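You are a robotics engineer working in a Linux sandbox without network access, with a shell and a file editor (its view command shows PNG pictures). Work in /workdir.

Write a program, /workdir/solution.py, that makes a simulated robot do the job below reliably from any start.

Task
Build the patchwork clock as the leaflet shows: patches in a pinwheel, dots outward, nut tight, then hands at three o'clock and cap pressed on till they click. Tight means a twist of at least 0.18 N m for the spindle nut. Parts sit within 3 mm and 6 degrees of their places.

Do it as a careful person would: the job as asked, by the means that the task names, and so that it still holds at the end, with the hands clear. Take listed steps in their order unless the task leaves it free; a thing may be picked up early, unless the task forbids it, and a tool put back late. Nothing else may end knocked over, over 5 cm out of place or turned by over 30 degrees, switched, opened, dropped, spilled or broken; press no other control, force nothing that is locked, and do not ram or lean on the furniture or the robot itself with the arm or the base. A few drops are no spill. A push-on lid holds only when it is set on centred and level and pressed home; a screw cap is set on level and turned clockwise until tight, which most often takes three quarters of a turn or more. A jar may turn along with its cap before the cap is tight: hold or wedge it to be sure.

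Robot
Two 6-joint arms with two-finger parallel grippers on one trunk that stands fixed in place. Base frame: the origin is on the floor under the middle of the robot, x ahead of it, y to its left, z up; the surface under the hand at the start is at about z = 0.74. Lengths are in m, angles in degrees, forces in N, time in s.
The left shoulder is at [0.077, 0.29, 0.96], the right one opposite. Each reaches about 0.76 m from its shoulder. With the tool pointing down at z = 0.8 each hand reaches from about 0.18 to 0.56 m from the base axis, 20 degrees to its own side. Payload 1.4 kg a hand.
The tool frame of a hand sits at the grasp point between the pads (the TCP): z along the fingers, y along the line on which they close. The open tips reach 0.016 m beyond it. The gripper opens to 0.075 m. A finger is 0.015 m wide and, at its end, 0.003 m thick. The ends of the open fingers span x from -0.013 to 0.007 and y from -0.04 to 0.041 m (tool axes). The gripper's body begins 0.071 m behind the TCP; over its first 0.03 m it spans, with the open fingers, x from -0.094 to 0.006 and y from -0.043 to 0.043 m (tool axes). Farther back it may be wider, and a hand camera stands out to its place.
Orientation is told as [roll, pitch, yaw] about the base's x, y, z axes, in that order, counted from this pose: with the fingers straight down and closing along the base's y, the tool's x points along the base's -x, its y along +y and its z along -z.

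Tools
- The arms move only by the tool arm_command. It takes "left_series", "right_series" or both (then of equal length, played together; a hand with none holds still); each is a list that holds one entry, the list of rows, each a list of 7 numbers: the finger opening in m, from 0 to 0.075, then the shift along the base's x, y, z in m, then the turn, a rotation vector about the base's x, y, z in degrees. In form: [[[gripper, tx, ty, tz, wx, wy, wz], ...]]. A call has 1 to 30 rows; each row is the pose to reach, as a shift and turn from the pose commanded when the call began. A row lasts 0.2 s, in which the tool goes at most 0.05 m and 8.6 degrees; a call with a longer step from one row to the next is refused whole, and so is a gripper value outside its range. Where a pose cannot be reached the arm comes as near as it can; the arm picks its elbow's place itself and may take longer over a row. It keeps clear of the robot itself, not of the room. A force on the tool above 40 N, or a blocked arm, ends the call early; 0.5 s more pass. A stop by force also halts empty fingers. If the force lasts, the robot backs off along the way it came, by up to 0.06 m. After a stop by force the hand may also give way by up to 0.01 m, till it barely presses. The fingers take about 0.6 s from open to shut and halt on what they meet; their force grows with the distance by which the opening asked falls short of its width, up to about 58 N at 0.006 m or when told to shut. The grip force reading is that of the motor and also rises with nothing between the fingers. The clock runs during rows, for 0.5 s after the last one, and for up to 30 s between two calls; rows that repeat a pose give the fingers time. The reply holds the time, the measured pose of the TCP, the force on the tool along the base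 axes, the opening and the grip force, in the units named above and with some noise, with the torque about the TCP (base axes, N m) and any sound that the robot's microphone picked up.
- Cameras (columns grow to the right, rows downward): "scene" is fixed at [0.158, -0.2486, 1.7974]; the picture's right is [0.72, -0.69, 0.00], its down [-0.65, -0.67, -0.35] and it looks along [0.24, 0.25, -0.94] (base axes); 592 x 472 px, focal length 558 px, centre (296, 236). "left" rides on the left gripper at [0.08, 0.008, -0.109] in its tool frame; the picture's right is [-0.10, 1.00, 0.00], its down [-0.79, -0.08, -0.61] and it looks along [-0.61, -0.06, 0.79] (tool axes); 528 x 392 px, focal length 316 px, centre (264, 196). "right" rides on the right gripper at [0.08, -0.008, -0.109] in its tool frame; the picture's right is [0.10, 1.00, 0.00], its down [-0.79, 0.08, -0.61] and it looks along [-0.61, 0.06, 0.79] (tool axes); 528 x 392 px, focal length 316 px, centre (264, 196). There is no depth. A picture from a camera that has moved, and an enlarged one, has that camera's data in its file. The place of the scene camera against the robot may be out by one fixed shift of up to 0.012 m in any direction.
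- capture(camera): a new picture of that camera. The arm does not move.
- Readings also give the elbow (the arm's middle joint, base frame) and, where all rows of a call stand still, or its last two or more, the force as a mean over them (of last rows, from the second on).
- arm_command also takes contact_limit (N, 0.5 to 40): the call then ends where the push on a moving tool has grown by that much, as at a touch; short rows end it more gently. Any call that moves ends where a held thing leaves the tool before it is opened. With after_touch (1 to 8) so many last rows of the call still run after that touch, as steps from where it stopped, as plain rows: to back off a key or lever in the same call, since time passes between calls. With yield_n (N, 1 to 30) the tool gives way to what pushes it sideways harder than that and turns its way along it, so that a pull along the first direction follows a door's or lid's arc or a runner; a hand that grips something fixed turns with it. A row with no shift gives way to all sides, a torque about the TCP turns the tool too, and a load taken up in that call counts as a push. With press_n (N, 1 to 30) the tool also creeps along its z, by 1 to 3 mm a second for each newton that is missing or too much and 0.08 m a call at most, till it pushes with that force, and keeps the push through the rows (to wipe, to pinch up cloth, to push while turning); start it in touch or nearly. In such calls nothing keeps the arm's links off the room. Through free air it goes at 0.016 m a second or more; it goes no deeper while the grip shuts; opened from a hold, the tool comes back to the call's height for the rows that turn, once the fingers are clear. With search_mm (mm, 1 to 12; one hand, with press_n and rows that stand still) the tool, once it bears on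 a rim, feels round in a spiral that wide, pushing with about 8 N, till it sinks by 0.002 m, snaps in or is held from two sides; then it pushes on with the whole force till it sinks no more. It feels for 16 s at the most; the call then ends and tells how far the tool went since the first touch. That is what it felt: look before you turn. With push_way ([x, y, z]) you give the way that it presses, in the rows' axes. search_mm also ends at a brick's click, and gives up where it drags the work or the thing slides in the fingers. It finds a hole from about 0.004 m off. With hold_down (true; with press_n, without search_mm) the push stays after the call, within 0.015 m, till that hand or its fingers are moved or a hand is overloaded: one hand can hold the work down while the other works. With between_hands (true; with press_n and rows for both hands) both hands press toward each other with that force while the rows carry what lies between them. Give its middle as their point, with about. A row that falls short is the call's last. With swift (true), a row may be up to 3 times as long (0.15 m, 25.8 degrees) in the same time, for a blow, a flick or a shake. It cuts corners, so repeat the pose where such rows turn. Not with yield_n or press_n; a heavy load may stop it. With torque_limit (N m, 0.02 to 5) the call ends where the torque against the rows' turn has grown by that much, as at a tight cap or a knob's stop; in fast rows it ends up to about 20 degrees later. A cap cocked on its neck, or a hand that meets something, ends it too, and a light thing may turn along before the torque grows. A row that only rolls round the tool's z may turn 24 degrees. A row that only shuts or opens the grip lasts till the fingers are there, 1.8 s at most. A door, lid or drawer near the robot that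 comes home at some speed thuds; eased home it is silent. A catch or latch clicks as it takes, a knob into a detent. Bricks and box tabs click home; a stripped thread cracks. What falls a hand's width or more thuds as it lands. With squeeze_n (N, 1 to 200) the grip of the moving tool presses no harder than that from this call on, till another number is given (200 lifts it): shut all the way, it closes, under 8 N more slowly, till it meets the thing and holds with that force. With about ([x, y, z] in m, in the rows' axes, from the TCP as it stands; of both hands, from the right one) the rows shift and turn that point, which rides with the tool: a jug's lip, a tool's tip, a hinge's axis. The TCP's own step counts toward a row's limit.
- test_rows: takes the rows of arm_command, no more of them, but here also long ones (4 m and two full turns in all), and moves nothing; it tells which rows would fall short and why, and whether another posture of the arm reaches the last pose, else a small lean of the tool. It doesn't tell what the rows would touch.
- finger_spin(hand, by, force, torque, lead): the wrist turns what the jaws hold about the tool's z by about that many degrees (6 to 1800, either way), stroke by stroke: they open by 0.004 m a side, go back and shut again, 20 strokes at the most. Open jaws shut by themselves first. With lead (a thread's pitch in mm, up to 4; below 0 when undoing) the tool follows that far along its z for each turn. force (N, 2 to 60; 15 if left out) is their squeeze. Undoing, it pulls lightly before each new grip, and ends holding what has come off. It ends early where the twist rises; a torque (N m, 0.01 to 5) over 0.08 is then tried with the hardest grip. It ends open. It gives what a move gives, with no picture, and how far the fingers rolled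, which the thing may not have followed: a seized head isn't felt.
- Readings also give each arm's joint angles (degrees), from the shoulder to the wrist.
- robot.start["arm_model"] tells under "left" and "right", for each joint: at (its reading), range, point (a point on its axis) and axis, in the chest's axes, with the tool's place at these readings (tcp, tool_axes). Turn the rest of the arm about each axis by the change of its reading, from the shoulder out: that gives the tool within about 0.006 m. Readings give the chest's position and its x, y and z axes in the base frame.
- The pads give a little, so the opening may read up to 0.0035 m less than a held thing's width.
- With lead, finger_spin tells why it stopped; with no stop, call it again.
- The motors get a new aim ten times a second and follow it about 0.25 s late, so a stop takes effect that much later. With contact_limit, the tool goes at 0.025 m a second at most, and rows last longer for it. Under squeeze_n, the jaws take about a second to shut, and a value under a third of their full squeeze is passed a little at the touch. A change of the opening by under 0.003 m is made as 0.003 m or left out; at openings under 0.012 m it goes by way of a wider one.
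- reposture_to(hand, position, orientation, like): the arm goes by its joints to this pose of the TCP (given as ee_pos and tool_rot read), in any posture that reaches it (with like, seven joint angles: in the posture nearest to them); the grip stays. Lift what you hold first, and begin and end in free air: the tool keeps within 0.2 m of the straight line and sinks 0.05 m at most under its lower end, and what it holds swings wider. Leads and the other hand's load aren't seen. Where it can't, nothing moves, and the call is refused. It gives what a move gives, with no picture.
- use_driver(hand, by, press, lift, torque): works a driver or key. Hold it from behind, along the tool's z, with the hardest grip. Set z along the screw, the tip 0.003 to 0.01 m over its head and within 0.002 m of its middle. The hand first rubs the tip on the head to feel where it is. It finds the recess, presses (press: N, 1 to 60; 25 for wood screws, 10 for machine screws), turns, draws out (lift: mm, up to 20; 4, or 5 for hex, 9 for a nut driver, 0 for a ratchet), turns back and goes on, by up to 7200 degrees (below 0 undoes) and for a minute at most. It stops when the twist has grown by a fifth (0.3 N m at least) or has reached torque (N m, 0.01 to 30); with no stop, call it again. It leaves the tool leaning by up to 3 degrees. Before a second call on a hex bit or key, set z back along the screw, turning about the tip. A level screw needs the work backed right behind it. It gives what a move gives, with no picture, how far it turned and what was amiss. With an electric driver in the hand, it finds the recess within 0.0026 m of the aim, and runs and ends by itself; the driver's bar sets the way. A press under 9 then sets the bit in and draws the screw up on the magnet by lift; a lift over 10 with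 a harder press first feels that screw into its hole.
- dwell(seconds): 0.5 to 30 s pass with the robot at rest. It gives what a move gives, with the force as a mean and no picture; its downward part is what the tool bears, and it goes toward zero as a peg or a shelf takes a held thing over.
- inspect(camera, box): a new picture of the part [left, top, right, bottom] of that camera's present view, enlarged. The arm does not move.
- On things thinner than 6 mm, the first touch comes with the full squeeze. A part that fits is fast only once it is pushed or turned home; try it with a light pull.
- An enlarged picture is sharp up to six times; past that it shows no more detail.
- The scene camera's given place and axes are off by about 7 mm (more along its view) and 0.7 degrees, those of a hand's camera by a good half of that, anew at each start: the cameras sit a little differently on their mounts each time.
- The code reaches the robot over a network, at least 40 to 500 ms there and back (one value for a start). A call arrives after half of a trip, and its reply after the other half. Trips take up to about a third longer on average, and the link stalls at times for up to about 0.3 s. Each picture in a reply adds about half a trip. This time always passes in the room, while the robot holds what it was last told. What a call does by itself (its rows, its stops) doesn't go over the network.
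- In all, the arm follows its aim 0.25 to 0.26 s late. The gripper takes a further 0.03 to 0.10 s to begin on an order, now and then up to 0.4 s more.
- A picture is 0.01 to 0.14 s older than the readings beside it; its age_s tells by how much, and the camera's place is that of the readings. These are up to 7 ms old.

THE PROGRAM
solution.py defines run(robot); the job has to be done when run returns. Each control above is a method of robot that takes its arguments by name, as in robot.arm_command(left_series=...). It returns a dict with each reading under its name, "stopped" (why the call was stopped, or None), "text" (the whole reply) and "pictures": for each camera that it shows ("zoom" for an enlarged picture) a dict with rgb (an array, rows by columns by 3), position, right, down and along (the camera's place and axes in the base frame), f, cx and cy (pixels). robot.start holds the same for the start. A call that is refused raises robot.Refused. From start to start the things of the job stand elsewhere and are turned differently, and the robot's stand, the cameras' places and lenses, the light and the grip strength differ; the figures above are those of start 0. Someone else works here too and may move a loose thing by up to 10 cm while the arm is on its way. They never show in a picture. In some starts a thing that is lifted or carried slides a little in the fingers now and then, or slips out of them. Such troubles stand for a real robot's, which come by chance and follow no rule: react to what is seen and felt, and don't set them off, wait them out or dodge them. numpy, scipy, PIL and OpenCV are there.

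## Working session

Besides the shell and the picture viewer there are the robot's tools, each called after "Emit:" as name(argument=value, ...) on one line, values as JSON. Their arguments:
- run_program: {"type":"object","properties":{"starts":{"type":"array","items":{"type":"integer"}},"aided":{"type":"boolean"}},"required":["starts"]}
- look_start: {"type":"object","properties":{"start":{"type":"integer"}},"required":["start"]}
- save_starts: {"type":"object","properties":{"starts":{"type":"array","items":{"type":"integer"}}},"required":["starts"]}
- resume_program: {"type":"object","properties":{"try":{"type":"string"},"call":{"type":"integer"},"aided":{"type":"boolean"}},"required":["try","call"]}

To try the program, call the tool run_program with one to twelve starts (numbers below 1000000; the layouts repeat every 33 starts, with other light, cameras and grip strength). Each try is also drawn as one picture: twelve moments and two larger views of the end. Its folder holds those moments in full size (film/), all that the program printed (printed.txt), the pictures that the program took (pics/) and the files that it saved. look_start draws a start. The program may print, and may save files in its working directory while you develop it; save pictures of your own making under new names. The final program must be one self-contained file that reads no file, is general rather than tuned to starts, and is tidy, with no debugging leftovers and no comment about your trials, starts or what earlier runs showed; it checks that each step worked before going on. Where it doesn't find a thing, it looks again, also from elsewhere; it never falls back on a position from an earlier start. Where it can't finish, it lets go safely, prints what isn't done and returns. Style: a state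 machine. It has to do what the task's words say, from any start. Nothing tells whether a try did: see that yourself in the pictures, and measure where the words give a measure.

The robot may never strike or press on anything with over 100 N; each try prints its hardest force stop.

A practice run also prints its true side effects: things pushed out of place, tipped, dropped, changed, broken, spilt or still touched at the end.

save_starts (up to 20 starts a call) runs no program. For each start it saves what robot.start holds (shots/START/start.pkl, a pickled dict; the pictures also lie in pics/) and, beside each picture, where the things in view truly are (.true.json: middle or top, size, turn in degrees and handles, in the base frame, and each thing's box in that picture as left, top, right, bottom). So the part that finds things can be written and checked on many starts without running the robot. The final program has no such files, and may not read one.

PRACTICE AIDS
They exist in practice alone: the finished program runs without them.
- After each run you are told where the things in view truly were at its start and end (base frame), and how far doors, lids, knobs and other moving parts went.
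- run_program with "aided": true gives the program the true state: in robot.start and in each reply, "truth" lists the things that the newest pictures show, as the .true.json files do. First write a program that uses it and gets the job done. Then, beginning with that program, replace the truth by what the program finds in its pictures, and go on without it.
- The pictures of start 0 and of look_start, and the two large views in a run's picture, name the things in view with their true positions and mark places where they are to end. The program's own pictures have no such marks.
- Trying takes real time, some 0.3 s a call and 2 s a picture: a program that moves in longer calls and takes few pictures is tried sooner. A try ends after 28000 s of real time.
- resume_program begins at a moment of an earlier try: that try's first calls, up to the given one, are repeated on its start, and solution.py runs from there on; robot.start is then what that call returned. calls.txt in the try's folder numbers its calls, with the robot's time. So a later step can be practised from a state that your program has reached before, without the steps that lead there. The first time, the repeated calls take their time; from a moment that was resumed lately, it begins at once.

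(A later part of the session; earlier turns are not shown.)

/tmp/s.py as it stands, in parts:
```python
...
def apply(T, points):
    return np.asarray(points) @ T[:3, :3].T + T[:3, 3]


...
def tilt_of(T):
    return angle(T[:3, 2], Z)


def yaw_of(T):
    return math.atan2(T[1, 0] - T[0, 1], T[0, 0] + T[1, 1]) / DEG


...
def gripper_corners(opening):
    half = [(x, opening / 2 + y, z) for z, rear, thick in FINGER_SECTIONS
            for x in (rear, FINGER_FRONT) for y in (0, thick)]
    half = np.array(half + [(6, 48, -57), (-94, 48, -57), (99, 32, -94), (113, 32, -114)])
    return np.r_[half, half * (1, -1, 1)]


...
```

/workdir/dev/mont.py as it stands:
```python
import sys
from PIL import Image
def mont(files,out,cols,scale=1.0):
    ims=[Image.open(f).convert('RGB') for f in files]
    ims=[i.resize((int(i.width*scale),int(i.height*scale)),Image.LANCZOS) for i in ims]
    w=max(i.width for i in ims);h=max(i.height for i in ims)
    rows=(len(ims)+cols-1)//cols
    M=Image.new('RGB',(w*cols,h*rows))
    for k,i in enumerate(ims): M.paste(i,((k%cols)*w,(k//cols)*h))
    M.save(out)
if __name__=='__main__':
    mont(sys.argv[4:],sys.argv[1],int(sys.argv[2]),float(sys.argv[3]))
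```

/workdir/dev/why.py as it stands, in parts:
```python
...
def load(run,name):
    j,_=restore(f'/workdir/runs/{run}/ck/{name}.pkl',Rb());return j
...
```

View /workdir/dev/m1.png

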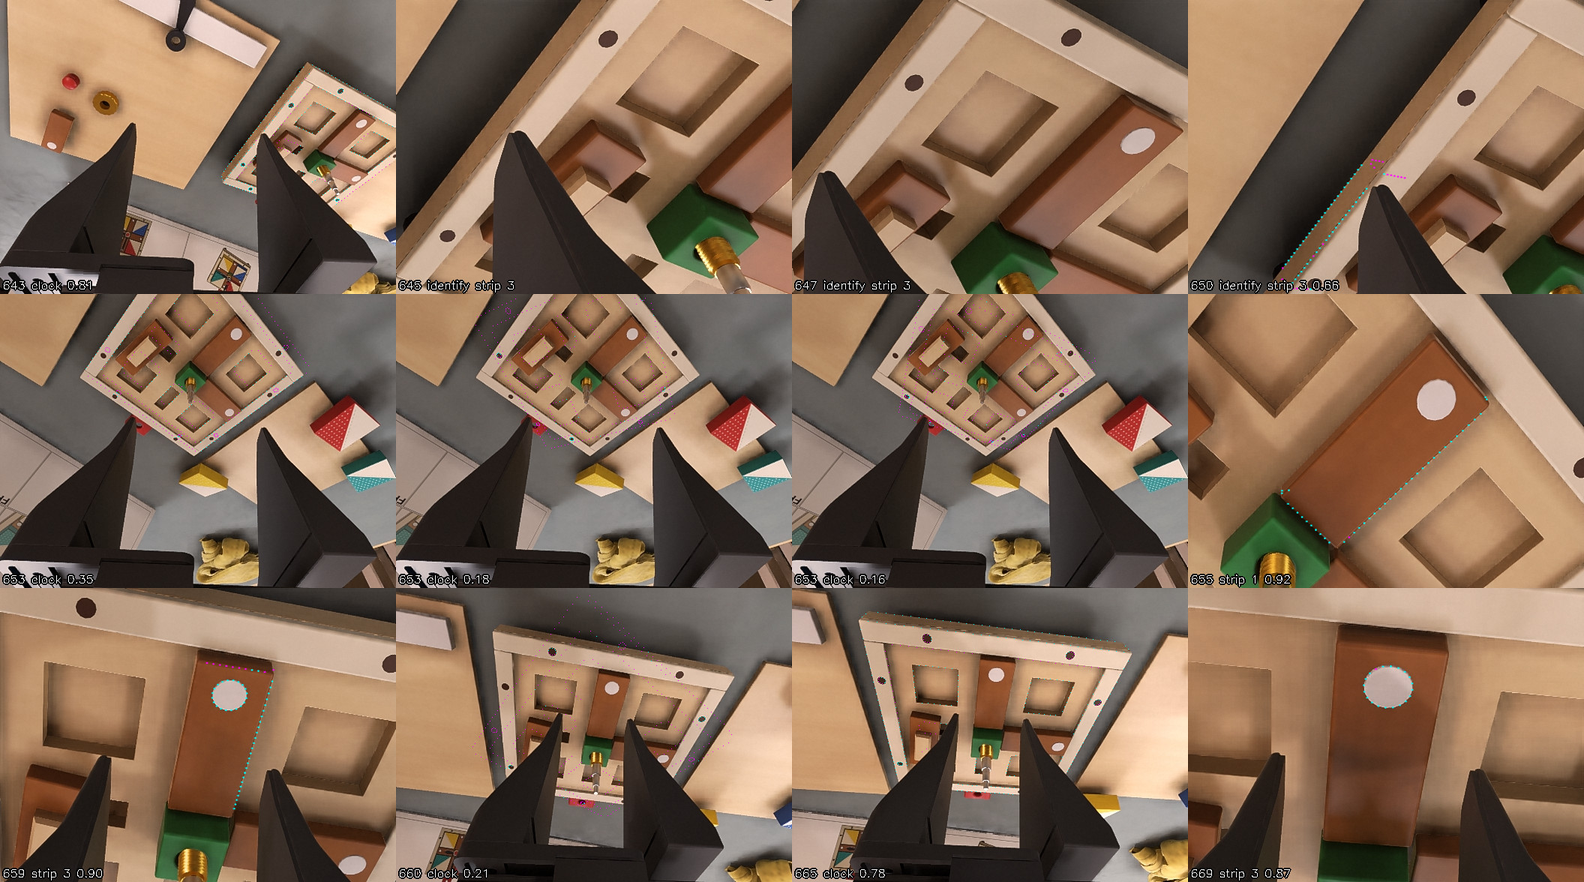

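```bash
cd /workdir && cat src/f_plan.py
```

```text
from e_world import *  #DEV


# ---------------------------------------------------------------- planning

HOVER = 32.0
STROKE_HOVER = 16.0
SLIDE = 45.0
RELAY_COST = 3.0
PITCHES = (-42, -30, -20, -10, 0, 6, 12, 18, 24, 30, 36, 42)
HUB_FACET = 22.5  # a hand's hub rolls in the fingers unless it is gripped at a multiple of this angle
TRUNK_FRONT, TRUNK_TOP = 165.0, 960.0
FINGER_Z, FINGER_REAR, FINGER_THICKNESS = np.array(FINGER_SECTIONS)[::-1].T


def gripper_corners(opening):
    half = [(x, opening / 2 + y, z) for z, rear, thick in FINGER_SECTIONS
            for x in (rear, FINGER_FRONT) for y in (0, thick)]
    half = np.array(half + [(6, 48, -57), (-94, 48, -57), (99, 32, -94), (113, 32, -114)])
    return np.r_[half, half * (1, -1, 1)]


def clearance(T, narrowest, widest, points):
    """How far the gripper stays from some points while its fingers move between two openings."""
    x, y, z = apply(inv(T), points).T
    y = np.abs(y)
    finger = np.max([x - FINGER_FRONT, 0.75 * (np.interp(z, FINGER_Z, FINGER_REAR) - x), narrowest / 2 - y,
                     y - widest / 2 - np.interp(z, FINGER_Z, FINGER_THICKNESS), z - FINGER_Z[-1]], axis=0)
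    palm = np.max([np.abs(x + 44) - 53, y - 51, z + 54], axis=0)
    camera = np.max([np.abs(x - 56) - 60, y - 36, z + 88], axis=0)
    return np.min([finger, palm, camera], initial=50)


OUTER_CORNERS = gripper_corners(50)


def strain(arm, T, fine=False):
    """The cost of a tool pose for its nearness to the joints' limits and the trunk; fine work needs a bent elbow."""
    q = arm.joints_for(T)
    if q is None or T[1, 3] * arm.side < -230:
        return math.inf
    cost = 2.5 * np.exp(-np.minimum(q - LOWEST, HIGHEST - q) / (5, 5, 8, 4, 5, 5)).sum()
    cost += fine * 1.8 * math.exp((38 - q[2]) / 9)
    if T[0, 3] < 380:
        corners = apply(forward(arm.side, q), OUTER_CORNERS)
        gap = np.maximum(corners[:, 0] - TRUNK_FRONT, corners[:, 2] - TRUNK_TOP).min()
        cost += 4 * math.exp(-gap / 10) if gap > -10 else math.inf
    return cost


def grasp_pose(part, azimuth, pitch, along=0.0):
    """The tool in the part's frame; the azimuth is the way that the camera faces."""
    R = ry(-pitch) @ DOWN
    lowest = min((R @ (x, 0, FINGER_Z[-1]))[2] for x in (FINGER_FRONT, FINGER_REAR[-1]))
    pad = R @ (0.5 + max(pitch, 0) / 12, 0, 12)
    return pose(rz(azimuth)) @ pose(R, (along - pad[0], 0, part.tips - lowest))


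def width_across(part, grasp):
    return np.ptp(part.body @ grasp[:3, 1])


@dataclass
class Choice:
    """An arm, a pose (its meaning is the planner's), the opening that has room there, and a cost."""
    cost: float = math.inf
    arm: Arm = None
    T: np.ndarray = None
    opening: float = WIDE_OPEN


def cheapest(choices):
    return min([Choice(), *choices], key=lambda choice: choice.cost)


class Planner:
    """Weighs the ways to take one part and to put it somewhere."""

    def __init__(self, bench, arms, part):
        self.bench, self.arms, self.part = bench, arms, part
        self.points = bench.obstacles(part.shape)
        self._near = {}

    def room(self, T, width, rise):
        """The cost of a tool pose and of the way to it for their nearness to things, and the best opening."""
        key = tuple(np.rint(T[:2, 3] / 40))
        if key not in self._near:
            self._near[key] = self.points[norm(self.points[:, :2] - np.multiply(key, 40), axis=1) < 140]
        points, found = self._near[key], []
        corners = apply(T, gripper_corners(width + 10))
        if corners[:, 2].min() < TABLE - 0.5 or self.bench.near_leaflet(corners):
            return math.inf, 0
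        points = points[points[:, 2] > corners[:, 2].min() - 0.5]
        for spare, penalty in ((8, 0), (5, 0.3), (3, 1.0)):
            opening = min(width + 2 * spare, WIDE_OPEN)
            gap = min(clearance(shifted(T, rise * share), width, opening, points) for share in (0, 0.35))
            found.append((penalty + 4 * math.exp(-gap / 1.5) if gap > -1.5 else math.inf, opening))
            if gap > 4:
                break
        return min(found)

    def grasps(self, any_way=False):
        """Grasps with their costs; any_way adds those that are only fit for moving the part about."""
        part = self.part
        step = {"square": 90, "patch": 90, "strip": 90 if any_way else 180, "hand": HUB_FACET}.get(part.kind, 15)
        offsets = (0, -10) if part.kind in ("strip", "patch") and not any_way else (0,)
        for azimuth, pitch, along in itertools.product(np.arange(0, 360, step), PITCHES, offsets):
            over_blade = part.kind == "hand" and abs(wrap(azimuth, 180)) > 30
            grasp = shifted(grasp_pose(part, azimuth, pitch, along), 1.7 * over_blade * Z)
            if any_way:
                yield ((pitch - 6) / 26) ** 2 + 1.5 * over_blade, grasp
            elif not over_blade:
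                yield self.unfitness(grasp) - along / 25, grasp

    def unfitness(self, grasp):
        """The cost of seating a part with a grasp that gives the camera a poor view of it."""
        pitch = math.atan2(-grasp[2, 0], -grasp[2, 2]) / DEG
        askew = abs(math.asin(np.clip(grasp[0, 1], -1, 1))) / DEG
        if askew > {"strip": 50, "hand": 35}.get(self.part.kind, 90):
            return math.inf
        return ((pitch - 6) / 14) ** 2 + self.part.shape.bladed * (askew / (25 if grasp[0, 0] > 0 else 17)) ** 2

    def taking(self, arm, T, grasp):
        """The best way to close on the part at a pose; the choice's pose is the tool's in the part's frame."""
        tool, width, found = T @ grasp, width_across(self.part, grasp), []
        slope, pivot = math.asin(tool[2, 1]) / DEG, pose(p=apply(tool, TIPS))
        fair_roll = 6 if self.part.kind == "strip" else 12  # a strip flips between fingers that meet it aslant
        for lift, roll in itertools.product((0, 2.5, 5), (0,) if tilt_of(T) < 1 else (0, slope / 2, slope)):
            rolled = pivot @ pose(turn(unit(np.cross(Z, tool[:3, 1])) * roll), lift * Z) @ inv(pivot) @ tool
            rise = way_out(rolled)
            cost = (roll / fair_roll) ** 2 + lift ** 3 / 20 + (angle(rolled[:3, 2], -Z) / 50) ** 2
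            cost += strain(arm, rolled, True)
            if cost < cheapest(found).cost and strain(arm, shifted(rolled, rise)) < math.inf:
                crowding, opening = self.room(rolled, width + 9 * abs(roll) * DEG, rise)
                found.append(Choice(cost + crowding, arm, inv(T) @ rolled, opening))
        return cheapest(found)

    def seating(self, arm, grasp):
        """The best seat for the part when it is held so; the choice's pose is the seat."""
        width, found = width_across(self.part, grasp), []
        for seat in self.bench.free_seats(self.part):
            tool = self.bench.clock @ seat @ grasp
            cost = strain(arm, self.bench.clock @ self.part.above(seat) @ grasp)
            if cost < math.inf:
                found.append((max(cost, strain(arm, tool, True)), seat, tool))
        best = Choice()
        for cost, seat, tool in sorted(found, key=lambda entry: entry[0]):
            if cost + 0.05 < best.cost:
                crowding, opening = self.room(tool, width, 30 * Z)
                best = cheapest([best, Choice(cost + crowding, arm, seat, opening)])
        return best

    @cached_property
    def seatable(self):
        """Each arm and grasp with which the part could be seated, with its cost."""
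        found, known = [], {}
        for arm, (cost, grasp) in itertools.product(self.arms, self.grasps()):
            key = (arm.name, round(grasp[2, 0], 3)) if self.part.symmetry < 360 else len(known)
            if key not in known:
                known[key] = self.seating(arm, grasp).cost
            found.append((cost + known[key], arm, grasp))
        return sorted((entry for entry in found if entry[0] < math.inf), key=lambda entry: entry[0])

    def direct(self, T, limit=math.inf):
        """The best way to take the part from a pose straight to its seat."""
        best = Choice()
        for cost, arm, grasp in self.seatable:
            if cost + 0.1 < min(best.cost, limit):
                choice = self.taking(arm, T, grasp)
                best = cheapest([best, replace(choice, cost=choice.cost + cost + self.shunned(arm, grasp))])
        return best

    def shunned(self, arm, grasp):
        return sum(1.5 for name, failed in self.part.failed_grasps
                   if name == arm.name and norm(step_between(failed, grasp)[3:]) < 20)

    @cached_property
    def free_places(self):
        """Level places with room round them, those that are easiest for both arms first."""
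        cells = np.array(list(itertools.product(range(280, 500, 20), range(-200, 320, 20), [TABLE])), float)
        things = self.points[self.points[:, 2] > TABLE + 6.5]
        gaps = cKDTree(things[:, :2]).query(cells[:, :2])[0] - norm(self.part.shape.corners[:, :2], axis=1).max()
        levels = np.array([self.bench.level(cells, margin) for margin in (-28, 28)])
        cells[:, 2] = levels[0]
        costs = np.hypot(cells[:, 0] - 60, np.abs(cells[:, 1]) + 300) / 40 + 6 * np.exp(-gaps / 20)
        places = []
        for i in np.argsort(costs):
            if gaps[i] > 10 and levels[0, i] == levels[1, i] and not self.bench.over_clock(cells[i]):
                if len(places) < 3 and all(norm(cells[i] - place) > 65 for place in places):
                    places.append(cells[i])
        return places

    @cached_property
    def stages(self):
        """Poses on the table from which the part could go straight to its seat, with the cost of that."""
        poses = [pose(rz(yaw), place - self.part.foot * Z) for place in self.free_places
                 for yaw in range(0, self.part.symmetry or 1, 30)]
        found = [(self.direct(T).cost, T) for T in poses]
        return sorted(((cost, T @ pose(rz(yaw))) for cost, T in found if cost < math.inf
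                       for yaw in range(0, 360, self.part.symmetry or 30)), key=lambda entry: entry[0])

    def staging(self, arm, grasp):
        """The best place to set the part down when it is held so; the choice's pose is the part's."""
        best, lowest = Choice(), apply(grasp, gripper_corners(width_across(self.part, grasp) + 10))[:, 2].min()
        for cost, T in self.stages:
            fall = max(0, TABLE + 1 - T[2, 3] - lowest)
            tool = shifted(T @ grasp, fall * Z)
            cost += strain(arm, tool) if fall < 6 else math.inf
            if cost + 0.1 < best.cost and strain(arm, shifted(tool, way_out(tool))) < math.inf:
                crowding, opening = self.room(tool, width_across(self.part, grasp), way_out(tool))
                best = cheapest([best, Choice(cost + crowding, arm, T, opening)])
        return best

    def righting(self, arm, grasp):
        """The best way to let go of the part so that it falls toward upright; the choice's pose is the part's."""
        part, width, leans = self.part, width_across(self.part, grasp), []
        load, gripper = apply(inv(grasp), part.shape.corners), gripper_corners(width + 12)
        for pitch, roll in itertools.product(range(-64, 65, 8), range(-56, 57, 8)):
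            R = rx(roll) @ ry(-pitch) @ DOWN
            height = max(-(load @ R[2]).min(), 1 - (gripper @ R[2]).min())
            tilt = tilt_of(part.upright(pose(R) @ inv(grasp)))
            falling = apply(inv(grasp), part.body) if part.shape.bladed and tilt < 70 else load
            leans.append((tilt / 8 + (height + (falling @ R[2]).min()) / 3 + abs(pitch) / 100, R, height))
        best = Choice()
        for cost, R, height in sorted(leans, key=lambda entry: entry[0])[:80]:
            for place, yaw in itertools.product(self.free_places, range(0, 360, 30)) if cost + 0.5 < best.cost else ():
                tool = pose(rz(yaw) @ R, place + height * Z - rz(yaw) @ R @ load.mean(0) * (1, 1, 0))
                effort = strain(arm, tool) + strain(arm, shifted(tool, way_out(tool)))
                if cost + effort < best.cost:
                    crowding, opening = self.room(tool, width, way_out(tool))
                    best = cheapest([best, Choice(cost + effort + crowding, arm, tool @ inv(grasp), opening)])
        return best

    def tamping(self, seat):
        """The best way to hold the shut fingers over a seat; the choice's pose is the tool's in the clock's frame."""
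        poses = [shifted(seat @ grasp_pose(self.part, azimuth, pitch), 16 * Z)
                 for azimuth in (0, 180, 30, -30, 150, -150) for pitch in (6, 18)]
        return cheapest(Choice(strain(arm, self.bench.clock @ shifted(T, 20 * Z), True) + i / 20, arm, T, 0.0)
                        for arm in self.arms for i, T in enumerate(poses))

    def tumbled_grasp(self):
        """The grasp with which a part that lies on its side or back can be turned farthest toward upright."""
        part, found = self.part, []
        up = max((sign * axis for axis in (X, Y, Z) for sign in (1, -1)), key=lambda axis: part.T[2, :3] @ axis)
        past_middle = min(np.ptp(part.body @ up) / 2 - 2, 6)
        lying = pose(turn_onto(Z, up), part.hub - up * part.tips)
        for arm, azimuth, pitch in itertools.product(self.arms, range(0, 360, 90), (-42, -25, 0, 15, 30, 42)):
            grasp = lying @ grasp_pose(part, azimuth, pitch)
            by_faces, along_blade = abs(grasp[2, 1]) > 0.5, part.shape.bladed and abs(grasp[0, 1]) > 0.5
            grasp = grasp if by_faces else shifted(grasp, -up * past_middle)
            choice = Choice() if along_blade else self.taking(arm, part.T, grasp)
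            if choice.arm:
                poor_view = part.shape.bladed and by_faces and grasp[0, 0] < 0
                toppling = part.kind == "strip" and abs(grasp[0, 1]) < 0.5
                cost = self.righting(arm, grasp).cost + self.shunned(arm, grasp) + 1.5 * poor_view + 5 * toppling
                found.append(replace(choice, cost=choice.cost + cost))
        return cheapest(found)

    def first_grasp(self):
        """The grasp that begins the best way to the seat, straight or by a stage on the table."""
        if tilt_of(self.part.T) > TUMBLED:
            return self.tumbled_grasp()
        if self.bench.threaded(self.part, self.part.T):
            return self.direct(self.part.T)
        best = self.direct(self.part.T)
        if self.seatable and best.cost > self.seatable[0][0] + RELAY_COST * (1 + self.part.relays):
            takings = []
            for arm, (cost, grasp) in itertools.product(self.arms, self.grasps(True)):
                choice = self.taking(arm, self.part.T, grasp)
                cost += choice.cost + self.shunned(arm, grasp) + RELAY_COST * (1 + self.part.relays)
                takings.append((replace(choice, cost=cost), grasp))
            for choice, grasp in sorted(takings, key=lambda entry: entry[0].cost):
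                if self.stages and choice.cost + self.stages[0][0] + 0.2 < best.cost:
                    best = cheapest([best, replace(choice, cost=choice.cost + self.staging(choice.arm, grasp).cost)])
        return best if best.arm else self.tumbled_grasp()

    def touching(self):
        """The best way to set the shut fingers on top of the part; the choice's pose is the tool's."""
        part, way, found = self.part, self.way_free(), []
        top = np.r_[apply(part.T, part.hub)[:2], apply(part.T, part.shape.corners)[:, 2].max()]
        for arm, yaw, pitch, roll in itertools.product(self.arms, range(0, 360, 30), *[range(-45, 46, 15)] * 2):
            R = rz(yaw) @ rx(roll) @ ry(-pitch) @ DOWN
            tool = pose(R, top - FINGER_Z[-1] * R[:, 2])
            cost = angle(R[:, 2], -Z) / 15 + strain(arm, tool, True) + self.shunned(arm, inv(part.T) @ tool)
            if cost < cheapest(found).cost and strain(arm, shifted(tool, way_out(tool))) < math.inf:
                crowding = max(self.room(shifted(tool, share * way), 0, way_out(tool))[0] for share in (0, 0.5, 1))
                found.append(Choice(cost + 3 * crowding, arm, tool, 0.0))
        return cheapest(found)

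    def way_free(self):
        """The slide over the table that takes the part away from other things and toward easy reach."""
        place = apply(self.part.T, self.part.hub)
        things = self.points[self.points[:, 2] > self.bench.level(place[None])[0] + 3]
        ways = at_height(circle(SLIDE, 24), 0)
        x, y, _ = (place + ways).T
        gaps = cKDTree(things[:, :2]).query(np.c_[x, y])[0] - self.part.shape.span / 2
        return ways[(np.hypot(x - 380, y / 2) / 10 + np.exp(-gaps / 15)).argmin()]


def longest_stroke(arm, nut, place):
    """The grasp from which an arm turns the nut at a place farthest; the choice's pose is in the room's axes."""
    found = []
    for pitch in (14, 20, 26, 32):
        grasps = [shifted(grasp_pose(nut, heading(arm, place) + swing, pitch), 1.5 * Z)
                  for swing in range(-130, 131, 5)]
        angles = [arm.joints_for(shifted(grasp, place + STROKE_HOVER * Z)) for grasp in grasps]
        usable = [q is not None and (np.minimum(q - LOWEST, HIGHEST - q) > 6).all() for q in angles]
        for end in np.flatnonzero(usable):
            length = len(list(itertools.takewhile(bool, usable[end::-1])))
            cost = pitch / 2 - length + 4 * strain(arm, shifted(grasps[end], place), True)
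            found.append(Choice(cost, arm, grasps[end], 50))
    return cheapest(found)


def heading(arm, point):
    return math.atan2(point[1] - 300 * arm.side, point[0] - 60) / DEG


def way_out(tool):
    """The step from a grasp to the pose from which it is approached."""
    return HOVER * unit(Z - 2 * tool[:3, 2])


def viewpoint(arm, target, distance, swing=0.0, roll=0.0, pitch=0.0):
    """Joint angles at which an arm's camera sees a point above its fingertips, leaning out as far as it must."""
    sight = arm.mount[:3, :3] @ unit(np.array([0, -0.25, 1]))
    for ease, lean in itertools.product((1, 0.6, 0), (0, 6, -6, 12, -12, 18, -20, 24, 30, 36)):
        R = rz(heading(arm, target) + ease * swing) @ ry(-pitch - lean) @ rx(ease * roll) @ DOWN
        T = pose(R, target - R @ (arm.mount[:3, 3] + distance * sight))
        T[2, 3] = max(T[2, 3], CLOCK_FLOOR + SPINDLE_TOP + 55)
        q = arm.joints_for(T)
        if q is not None and T[1, 3] * arm.side > -180 and 200 < T[0, 3] < 570 and strain(arm, T) < 4:
            return q
    return None
```

```bash
cd /workdir && cat dev/dm.py; ls runs/056_start206 ; ls runs/056_start206/pics | awk -F_ '$1>=284 && $1<=300' | head -20; cat src/d_arm.py; grep -n "LOWEST\s*=\|HIGHEST\s*=" src/*.py
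```

```text
import sys,glob,os
from mont import mont
# dm.py rundir from to [pattern] [step]
d=glob.glob('/workdir/runs/'+sys.argv[1])[0];a,b=int(sys.argv[2]),int(sys.argv[3]);pat=sys.argv[4] if len(sys.argv)>4 else ''
F=[f for f in sorted(glob.glob(d+'/dbg/*.jpg')) if a<=int(os.path.basename(f).split('_')[0])<=b and pat in os.path.basename(f)]
n=int(sys.argv[5]) if len(sys.argv)>5 else 9
if len(F)>n: F=[F[round(i*(len(F)-1)/(n-1))] for i in range(n)]
mont(F,'/workdir/dev/m1.png',3 if n<=9 else 4,1.0 if n<=9 else .75)
calls.txt
ck
dbg
film
film.png
keep
moves.pkl
pics
printed.txt
solution.py
trace.txt
284_left.json
284_left.png
285_zoom.json
285_zoom.png
288_left.json
288_left.png
289_zoom.json
289_zoom.png
290_zoom.json
290_zoom.png
291_zoom.json
291_zoom.png
292_zoom.json
292_zoom.png
296_left.json
296_left.png
299_left.json
299_left.png
300_zoom.json
300_zoom.png
from c_vision import *  #DEV


# ---------------------------------------------------------------- the arms

LOWEST = np.array([-120, -80, 24, -85, -85, -115])
HIGHEST = np.array([120, 112, 168, 85, 85, 115])
# The leads that keep a joint sliding and creeping, and the least one-row pulse that moves it; forward, then backward.
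SLIDING = np.array([[0.55, 1.6, 0.85, 1.4, 1.3, 0.9], [0.55, 2.0, 1.2, 1.35, 1.3, 0.95]])
CREEPING = np.array([[0.6, 1.8, 0.85, 1.2, 1.25, 0.85], [0.6, 2.5, 1.15, 1.35, 1.25, 0.9]])
BREAKAWAY = np.array([[0.9, 2.5, 1.3, 1.4, 1.6, 1.1], [0.9, 3.1, 1.5, 1.3, 1.6, 1.1]])
PULSE_GAIN = np.array([0.55, 0.85, 0.85, 0.45, 0.5, 0.55])
STIFFNESS = np.array([80, 80, 80, 10, 10, 10]) * DEG
WIDE_OPEN = 75.0
TIPS = 12 * Z  # the point between the fingertips, in the tool's frame


class Trouble(Exception):
    """A step did not work."""


class Stopped(Trouble):
    """A move was ended early by what the arm felt."""


def linkage(side, q):
    """A point on each joint's axis, the axes, and the tool's pose."""
    R1 = rz(q[0])
    R2 = R1 @ ry(q[1])
    R3 = R2 @ ry(q[2] - 90)
    R4 = R3 @ ry(q[3] - 90)
    R5 = R4 @ rx(q[4])
    R = R5 @ rz(q[5]) @ DOWN
    points = np.cumsum([(60, 300 * side, 960), R1[:, 0] * 20, R2[:, 2] * 264, R3 @ (245, 0, 60),
                        R4[:, 2] * -74, (0, 0, 0), R @ (44, 0, 166.3)], axis=0)
    return points[:6], np.array([Z, R1[:, 1], R1[:, 1], R1[:, 1], R4[:, 0], R5[:, 2]]), pose(R, points[6])


def forward(side, q):
    return linkage(side, q)[2]


def inverse(side, T):
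    """The joint angles that give a pose of the tool, or None if it is too far away."""
    upper, fore = 264, math.hypot(245, 60)
    wrist = T[:3, 3] - T[:3, :3] @ (44, 0, 166.3) - (60, 300 * side, 960)
    swing = math.atan2(wrist[1], wrist[0]) / DEG
    M = rz(-swing) @ T[:3, :3] @ DOWN
    pitch = math.atan2(M[0, 2], M[2, 2])
    out, up = math.hypot(*wrist[:2]) + 74 * math.sin(pitch) - 20, wrist[2] + 74 * math.cos(pitch)
    bend = (out ** 2 + up ** 2 - upper ** 2 - fore ** 2) / (2 * upper * fore)
    if abs(bend) > 1:
        return None
    bend = math.acos(bend)
    shoulder = math.atan2(out, up) - math.atan2(fore * math.sin(bend), upper + fore * math.cos(bend))
    elbow = bend + math.atan2(60, 245)
    return np.array([swing * DEG, shoulder, elbow, pitch + math.pi - shoulder - elbow,
                     math.atan2(-M[1, 2], math.hypot(M[1, 0], M[1, 1])), math.atan2(M[1, 0], M[1, 1])]) / DEG


def jacobian(side, q, point):
    points, axes, _ = linkage(side, q)
    return np.c_[np.cross(axes, point - points) * DEG, axes].T


def drag(leads, q, direction):
    """The leads that move the joints some way at some angles; the shoulder's friction grows with the arm's reach."""
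    points = linkage(1, q)[0]
    load = (1, 0.27 + norm((points[3] - points[1])[:2]) / 590, 1, 1, 1, 1)
    return np.where(direction > 0, *leads) * np.clip(direction / 0.03, -1, 1) * load


def camera_pose(picture):
    u, _, v = np.linalg.svd(np.array([picture["right"], picture["down"], picture["along"]]).T)
    return pose(u @ v, np.array(picture["position"]) * 1000)


class Arm:
    """One arm, steered joint by joint so that each joint's friction can be allowed for."""

    def __init__(self, robot, name):
        self.robot, self.name, self.side = robot, name, 1 if name == "left" else -1
        self.sliding, self.creeping, self.breakaway = SLIDING.copy(), CREEPING.copy(), BREAKAWAY.copy()
        self.offsets, self.boost, self.bracing = np.zeros(6), np.zeros(6), {-1: 0.0, 0: 0.0, 1: 0.0}
        self.opening, self.clicked = WIDE_OPEN, False
        self._read(robot.start)
        self.aim, self.first_picture = self.q, robot.start["pictures"][name]
        self.mount = inv(self.tool) @ camera_pose(self.first_picture)
        self.rest = inverse(self.side, pose(DOWN, (250, 400 * self.side, 970)))

    def _read(self, reply):
        def reading(key):
            return np.array(reply[f"{self.name}_{key}"], float)

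        roll, pitch, yaw = reading("tool_rot")
        T = pose(rz(yaw) @ ry(pitch) @ rx(roll) @ DOWN, reading("ee_pos") * 1000)
        q = (np.delete(reading("joint angles"), 2) - (0, 0, 0, 0, 90, 0)) * (-self.side, 1, 1, 1, self.side, self.side)
        J = jacobian(self.side, q, T[:3, 3])
        self.q = q + np.linalg.solve(J.T @ J + 4 * np.eye(6), J.T @ step_between(forward(self.side, q), T))
        self.width, self.twist = 1000 * float(reading("grip_width")), reading("ft_torque")[2]
        self.force, self.torque = reading("ft_force"), reading("ft_torque")  #DEV
        self.clicked |= any(sound in str(reply.get("heard")) for sound in ("snap", "click"))
        heard(self, reply)  #DEV

    @property
    def tool(self):
        return self.tool_at(self.q)

    @property
    def tips(self):
        return apply(self.tool, TIPS)

    @property
    def camera(self):
        return self.tool @ self.mount

    @property
    def empty(self):
        return self.width < 1

    def tool_at(self, q):
        return forward(self.side, q + self.offsets)

    def joints_for(self, T):
        q = inverse(self.side, T)
        if q is None or (q - self.offsets < LOWEST).any() or (q - self.offsets > HIGHEST).any():
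            return None
        return q - self.offsets

    def jacobian(self, point):
        return jacobian(self.side, self.q + self.offsets, point)

    def lead_for(self, point, force, q):
        """How far the joints' aims must lead at some angles to push a point down with a force."""
        return -force / 1000 / DEG * jacobian(self.side, q + self.offsets, point)[2] / STIFFNESS

    def synchronise(self):
        """Aims the arm at where it stands, so that the aim is known."""
        T = forward(self.side, self.q)
        R = T[:3, :3] @ DOWN
        angles = [math.atan2(R[2, 1], R[2, 2]) / DEG, -math.asin(R[2, 0]) / DEG, math.atan2(R[1, 0], R[0, 0]) / DEG]
        self.aim = self.q
        self._read(self.robot.reposture_to(hand=self.name, position=(T[:3, 3] / 1000).tolist(), orientation=angles))

    def spaced(self, start, targets, pace=44.0, turn_pace=7.8):
        """The targets, with rows put between them so that none is too long."""
        rows = []
        for target in targets:
            step = np.abs(target - start).max() / 15
            for q in (start, target):
                speed = jacobian(self.side, q, forward(self.side, q)[:3, 3]) @ (target - start)
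                step = max(step, norm(speed[:3]) / pace, norm(speed[3:]) / turn_pace)
            rows += list(np.linspace(start, target, int(step) + 2)[1:])
            start = target
        return rows

    def play(self, aims, **options):
        """Aims the joints at each of the given angles in turn, a row each."""
        aims = self.spaced(self.aim, np.clip(aims, LOWEST - 3, HIGHEST + 3))
        while aims:
            start, rows = forward(self.side, self.aim), []
            while aims and len(rows) < 30 and not (rows and norm(rows[-1][4:]) > 165):
                self.aim = aims.pop(0)
                step = step_between(start, forward(self.side, self.aim))
                rows.append([self.opening / 1000, *(step[:3] / 1000).tolist(), *step[3:].tolist()])
            reply = self.robot.arm_command(**{f"{self.name}_series": [rows]}, **options)
            self._read(reply)
            if reply["stopped"] or "out of reach" in reply["text"]:
                self.synchronise()
                aims = self.spaced(self.aim, aims)
            if reply["stopped"]:
                raise Stopped(f"the {self.name} arm was stopped: {reply['stopped']}")

    def sinking(self, point):
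        """How a point that rides with the tool moves for each millimetre that the shoulder alone lowers it."""
        way = self.jacobian(point)[:3, 1]
        return way / -way[2]

    def sink(self, point, depth, force):
        """Lowers a point from the shoulder by a depth, pushes with a force and eases off; tells how far it sank."""
        before, shoulder, rate = self.q, np.eye(6)[1], self.jacobian(point)[2]
        start, lead = before + drag(self.sliding, before, shoulder), self.lead_for(point, force, before)
        end = start - shoulder * depth / rate[1]
        self.play([*np.linspace(start, end, 3), *np.linspace(end, end + lead, 4 + int(force / 6))[1:], end + lead])
        note("  sank", depth, force, self.q - before, self.jacobian(point)[:3] @ (self.q - before), self.force)  #DEV
        self.play([self.q])
        return rate @ (before - self.q)

    def circling(self, point, step, count):
        """Joint angles that take the tool clockwise round and down a thread through a point, as far as it can go."""
        path, tool = [], shifted(self.tool, -point)
        for turned in step * np.arange(1, count + 1):
            q = self.joints_for(pose(rz(-turned), point - Z * THREAD_LEAD * turned / 360) @ tool)
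            if q is None or (q < LOWEST + 4).any():
                break
            path.append(q)
        return path

    def bear_along(self, path, point, force, **options):
        """Moves through joint angles while pushing a point down; the push stays."""
        steps = np.diff(path, axis=0, prepend=[self.q])
        aims = [q + drag(self.sliding, q, step) + self.lead_for(point, force, q) for q, step in zip(path, steps)]
        self.play(aims + aims[-1:], **options)

    def glide(self, targets, pace=30.0, free=True):
        """Moves through joint targets with a lead against friction, which moves in free air refine."""
        if np.abs(targets - self.q).max() < 6:
            path, leads, usual = np.linspace(self.q, targets[-1], 6)[1:], self.creeping, CREEPING
        else:
            path, leads, usual = np.array(self.spaced(self.q, targets, pace, 6.5)), self.sliding, SLIDING
        steps = np.diff(path, axis=0, prepend=[self.q])
        aims = [q + drag(leads, q, step) for q, step in zip(path, steps)]
        q0 = self.q  #DEV
        self.play([self.q + 0.7 * drag(leads, self.q, steps[0])] + aims + [aims[-1], path[-1]])
        moved("glide", self, q0, path, leads.copy(), free)  #DEV
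        if free:
            for joint in np.flatnonzero(np.abs(steps[-3:].sum(0)) * (np.abs(steps[-1]) > 0.1) > 0.8):
                way = int(steps[-1, joint] < 0)
                leads[way, joint] += 0.25 * np.clip((path[-1] - self.q)[joint] * (1 - 2 * way), -0.6, 0.6)
            np.clip(leads, 0.4 * usual, 1.8 * usual, out=leads)

    def line_to(self, T, pace=12.0, free=True):
        start = self.tool
        step = step_between(start, T)
        shares = np.linspace(0, 1, int(max(norm(step[:3]) / pace, norm(step[3:]) / 6)) + 2)[1:]
        path = [inverse(self.side, stepped(start, step * share)) for share in shares]
        if any(q is None for q in path):
            raise Trouble("a straight move is out of reach")
        self.glide([q - self.offsets for q in path], pace * 1.2, free)

    def nudge(self, change, free=True):
        """Moves joints by less than their dead bands, with a pulse of one row."""
        start, sign = self.q, np.sign(change) * (np.abs(change) > 0.025)
        boost = np.maximum(self.boost * sign, 0) * (not free)
        pulse = drag(self.breakaway, start, sign) + sign * (boost + np.abs(change) / PULSE_GAIN)
        # A jerk of the shoulder shakes a stretched elbow loose, unless that is braced against it.
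        pulse[2] += self.bracing[sign[1]]
        self.play([start, start + pulse, start + change])
        if not sign[2]:
            self.bracing[sign[1]] = np.clip(pulse[2] - 0.4 * np.clip(self.q[2] - start[2], -1.2, 1.2), -1, 1)
        self.boost = sign * np.minimum(boost + 0.3, 1.2) * ((self.q - start) * sign < 0.3 * np.abs(change))
        moved("nudge", self, start, change, self.breakaway.copy(), free)  #DEV
        if free:
            for joint in np.flatnonzero(sign):
                short = (start + change - self.q)[joint] * sign[joint] / PULSE_GAIN[joint]
                self.breakaway[int(sign[joint] < 0), joint] += 0.5 * np.clip(short, -0.6, 0.6)
            self.breakaway = np.clip(self.breakaway, 0.5 * BREAKAWAY, 1.9 * BREAKAWAY)

    def correct(self, point, error, tolerance, free=True):
        """Moves a point that rides with the tool by a small step, with the finest joints that will do."""
        if norm(error[:3]) > 10 or norm(error[3:]) > 5:
            self.line_to(stepped(pose(p=point), error) @ shifted(self.tool, -point), 8, free)
            return
        J, wanted = self.jacobian(point) / tolerance[:, None], error / tolerance
        for joints in ([3, 4], [3, 4, 5], [0, 3, 4, 5], [1, 3, 4], [1, 3, 4, 5], [0, 1, 3, 4, 5], list(range(6))):
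            change, A = np.zeros(6), J[:, joints]
            change[joints] = np.linalg.solve(A.T @ A + 0.01 * np.eye(len(joints)), A.T @ wanted)
            if np.abs(J @ change - wanted).max() < 0.85:
                break
        if np.abs(change).max() > 1.5:
            self.glide([self.q + change], 8, free)
        else:
            self.nudge(change, free)

    def open_to(self, opening):
        self.opening = min(opening, WIDE_OPEN)
        self.play([self.q] * 3)

    def grip(self, squeeze):
        self.opening, self.clicked = 0.0, False
        self.play([self.q] * 7, squeeze_n=squeeze)

    def _view(self, picture):
        return View(picture, self.camera, gripper_hulls(self.width, inv(self.mount)))

    def shows(self, points):
        return self._view(self.first_picture).shows(points)

    def look(self):
        return self._view(self.robot.capture(camera=self.name)["pictures"][self.name])

    def zoom(self, points, margin):
        """An enlarged picture that holds some points of the room and a margin round them."""
        full, points = self.first_picture, apply(inv(self.camera), points)
        centre = np.array([full["cx"], full["cy"]])
        pixels = full["f"] * points[:, :2] / np.maximum(points[:, 2:], 1) + centre
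        half = np.ptp(pixels, axis=0) / 2 + margin * full["f"] / max(points[:, 2].mean(), 1)
        half = centre * np.clip((half / centre).max(), 1 / 6, 1)
        middle = np.clip((pixels.min(0) + pixels.max(0)) / 2, half, 2 * centre - half)
        box = [round(value) for value in (*(middle - half), *(middle + half))]
        return self._view(self.robot.inspect(camera=self.name, box=box)["pictures"]["zoom"])


def fit_offsets(arms, sightings):
    """Sets the joint offsets and camera tilts with which all sightings of the clock agree; gives the misfit."""
    tips = pose(p=15 * Z)

    def settings(x, arm):
        own = x[4:].reshape(2, 9)[arms.index(arm)]
        return own[:6], tips @ pose(turn(own[6:])) @ inv(tips) @ arm.mount

    def residuals(x):
        clock, rows = pose(rz(x[3]), x[:3] + CLOCK_FLOOR * Z), []
        for arm, q, T in sightings:
            offsets, mount = settings(x, arm)
            rows += list(step_between(clock, forward(arm.side, q + offsets) @ mount @ T) * (1, 1, 1, 4, 4, 4))
        return np.r_[rows, x[2] / 0.3, x[4:] / np.tile([2] * 6 + [0.4] * 3, 2)]

    if any(sum(seen is arm for seen, _, _ in sightings) < 2 for arm in arms):
        raise Trouble("too few views of the clock")
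    arm, q, T = sightings[0]
    first = arm.tool_at(q) @ arm.mount @ T
    result = least_squares(residuals, np.r_[first[:2, 3], 0, yaw_of(first), np.zeros(18)], loss="soft_l1", f_scale=2)
    for arm in arms:
        arm.offsets, arm.mount = settings(result.x, arm)
    note("offsets", result.x, result.fun[:6 * len(sightings)].reshape(-1, 6).std(0))  #DEV
    return np.abs(result.fun[:6 * len(sightings)]).max()
src/d_arm.py:6:LOWEST = np.array([-120, -80, 24, -85, -85, -115])
src/d_arm.py:7:HIGHEST = np.array([120, 112, 168, 85, 85, 115])
```

```bash
cd /workdir && dev/tr 056_start206 284 300 '' 260 | head -30; cd dev; python3 - <<'E'
from mont import mont
import glob
d='/workdir/runs/056_start206/'
F=[d+'pics/284_left.png',d+'pics/296_left.png',d+'pics/299_left.png',d+'pics/300_zoom.png']+[f for f in sorted(glob.glob(d+'pics/*scene.png')) if 290<=int(f.split('/')[-1].split('_')[0])<=535][:2]+sorted(glob.glob(d+'film/*'))[3:6]
print(F)
mont(F[:9],'/workdir/dev/m1.png',3,1.0)
E
```

```text
[286] approach 0.84 [0.47 0.06 0.6 -1.9 0.47 -1.29] [-1.08 -1.62 -15.1 0. 0. 0.] 0.41
[286] STATE pick t 338.50
[288] steer [-0.64 1.57 0.9 -0.25 0.2 0.54]
[290] steer [-0.83 1.16 1.33 -0.46 0.27 0.63]
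[292] steer [-0.73 -3.52 -7.44 0.06 0.13 -0.52]
[294] steer [-0.51 -4.1 -7.84 0.91 0.92 -0.79]
[296] steer [-0.65 -4.29 -8.41 2. 2.28 -0.96]
[298] steer [-0.52 -4.12 -8.32 1.24 2.24 -0.37]
[300] steer [-0.66 -4.15 -8.33 1.05 2.01 -0.3]
['/workdir/runs/056_start206/pics/284_left.png', '/workdir/runs/056_start206/pics/296_left.png', '/workdir/runs/056_start206/pics/299_left.png', '/workdir/runs/056_start206/pics/300_zoom.png', '/workdir/runs/056_start206/film/03_202s.png', '/workdir/runs/056_start206/film/04_389s.png', '/workdir/runs/056_start206/film/05_595s.png']
```

View /workdir/dev/m1.png

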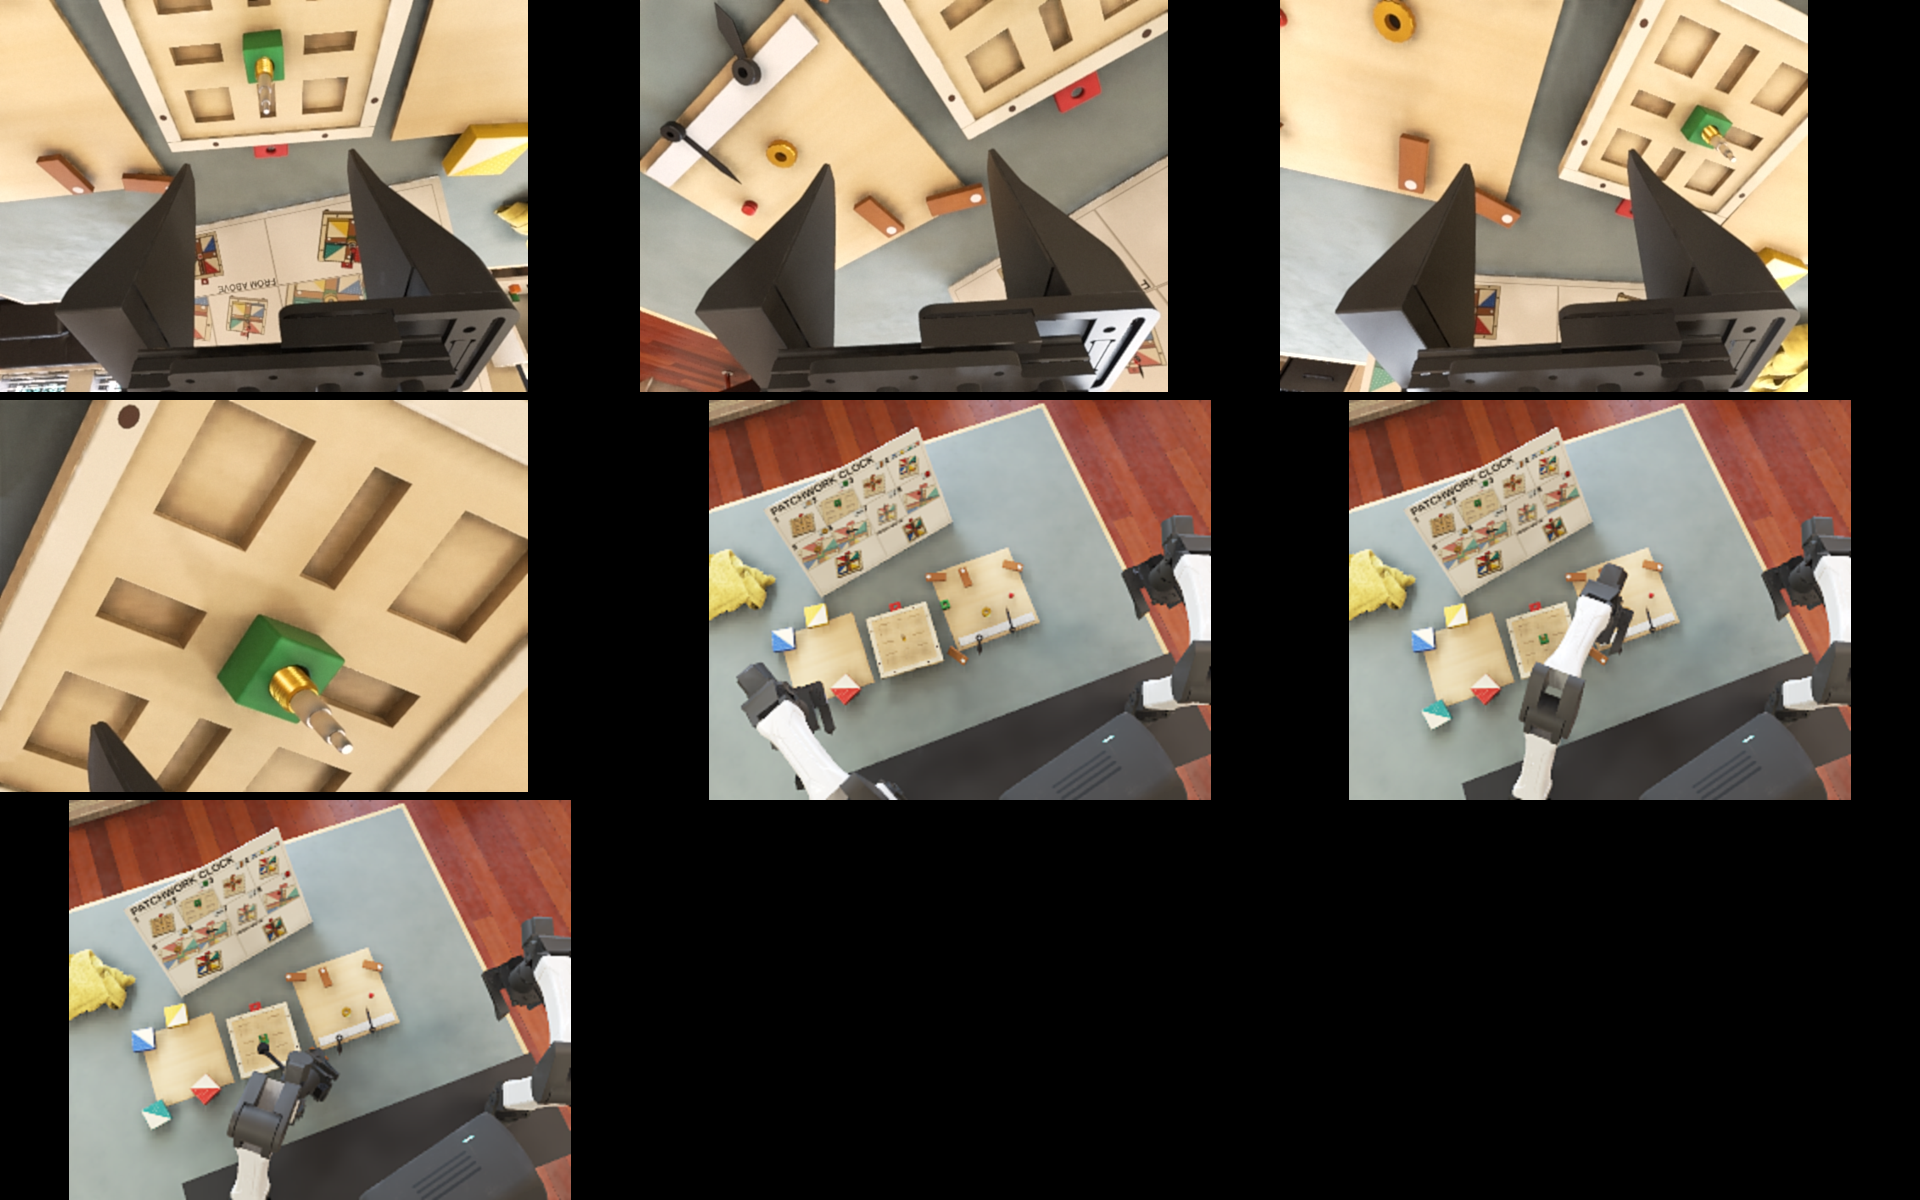

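```bash
cd /workdir/dev && ls ../runs/056_start206/dbg | awk -F_ '$1>=283 && $1<=300'; python3 dm.py 056_start206 283 296 '' 6; python3 - <<'E'
from why import *
j=load('056_start206','0286_pick');p=j.part
np.set_printoptions(precision=2,suppress=True)
print(p.T,tilt_of(p.T));T=p.T@j.choice.T;print(T,j.choice.opening);print(j.choice.T)
print(apply(T,gripper_corners(j.choice.opening))[:,2].min())
for s in j.bench.slabs: print(s.T[:3,3],yaw_of(s.T),s.half)
print(j.bench.clock[:3,3])
E
grep -n "FINGER_SECTIONS =" -A3 ../src/*.py
```

```text
0285_91_strip-1.jpg
0286_92_hour-hand.jpg
0288_93_strip-1.jpg
0290_94_strip-1.jpg
0292_95_strip-1.jpg
0294_96_strip-1.jpg
0296_97_strip-1.jpg
0298_98_strip-1.jpg
0300_99_strip-1.jpg
[[ -0.84   0.41  -0.35 360.5 ]
 [ -0.54  -0.59   0.6   34.73]
 [  0.04   0.69   0.72 761.96]
 [  0.     0.     0.     1.  ]] 43.97467652655694
[[  0.87   0.41   0.26 354.5 ]
 [  0.47  -0.59  -0.65  45.62]
 [ -0.12   0.69  -0.71 774.83]
 [  0.     0.     0.     1.  ]] 38.6
[[-0.99 -0.    0.1  -0.26]
 [ 0.    1.    0.   -0.  ]
 [-0.1  -0.   -0.99 17.89]
 [ 0.    0.    0.    1.  ]]
747.5875865903014
[470. 366. 746.] -1.0 [100. 100.]
[472.  42. 746.] 5.0 [115. 115.]
[377.36  33.72 753.  ] 5.0 [ 11. 101.]
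[442.68 154.32 770.59]
../src/b_shapes.py:233:FINGER_SECTIONS = [(15.8, -5, 2.7), (-12.5, -28, 7.8), (-30, -45, 15.5), (-42, -63, 23), (-48, -88, 36),
../src/b_shapes.py-234-                   (-71, -90, 41)]
../src/b_shapes.py-235-FINGER_FRONT = 6.5
../src/b_shapes.py-236-
```

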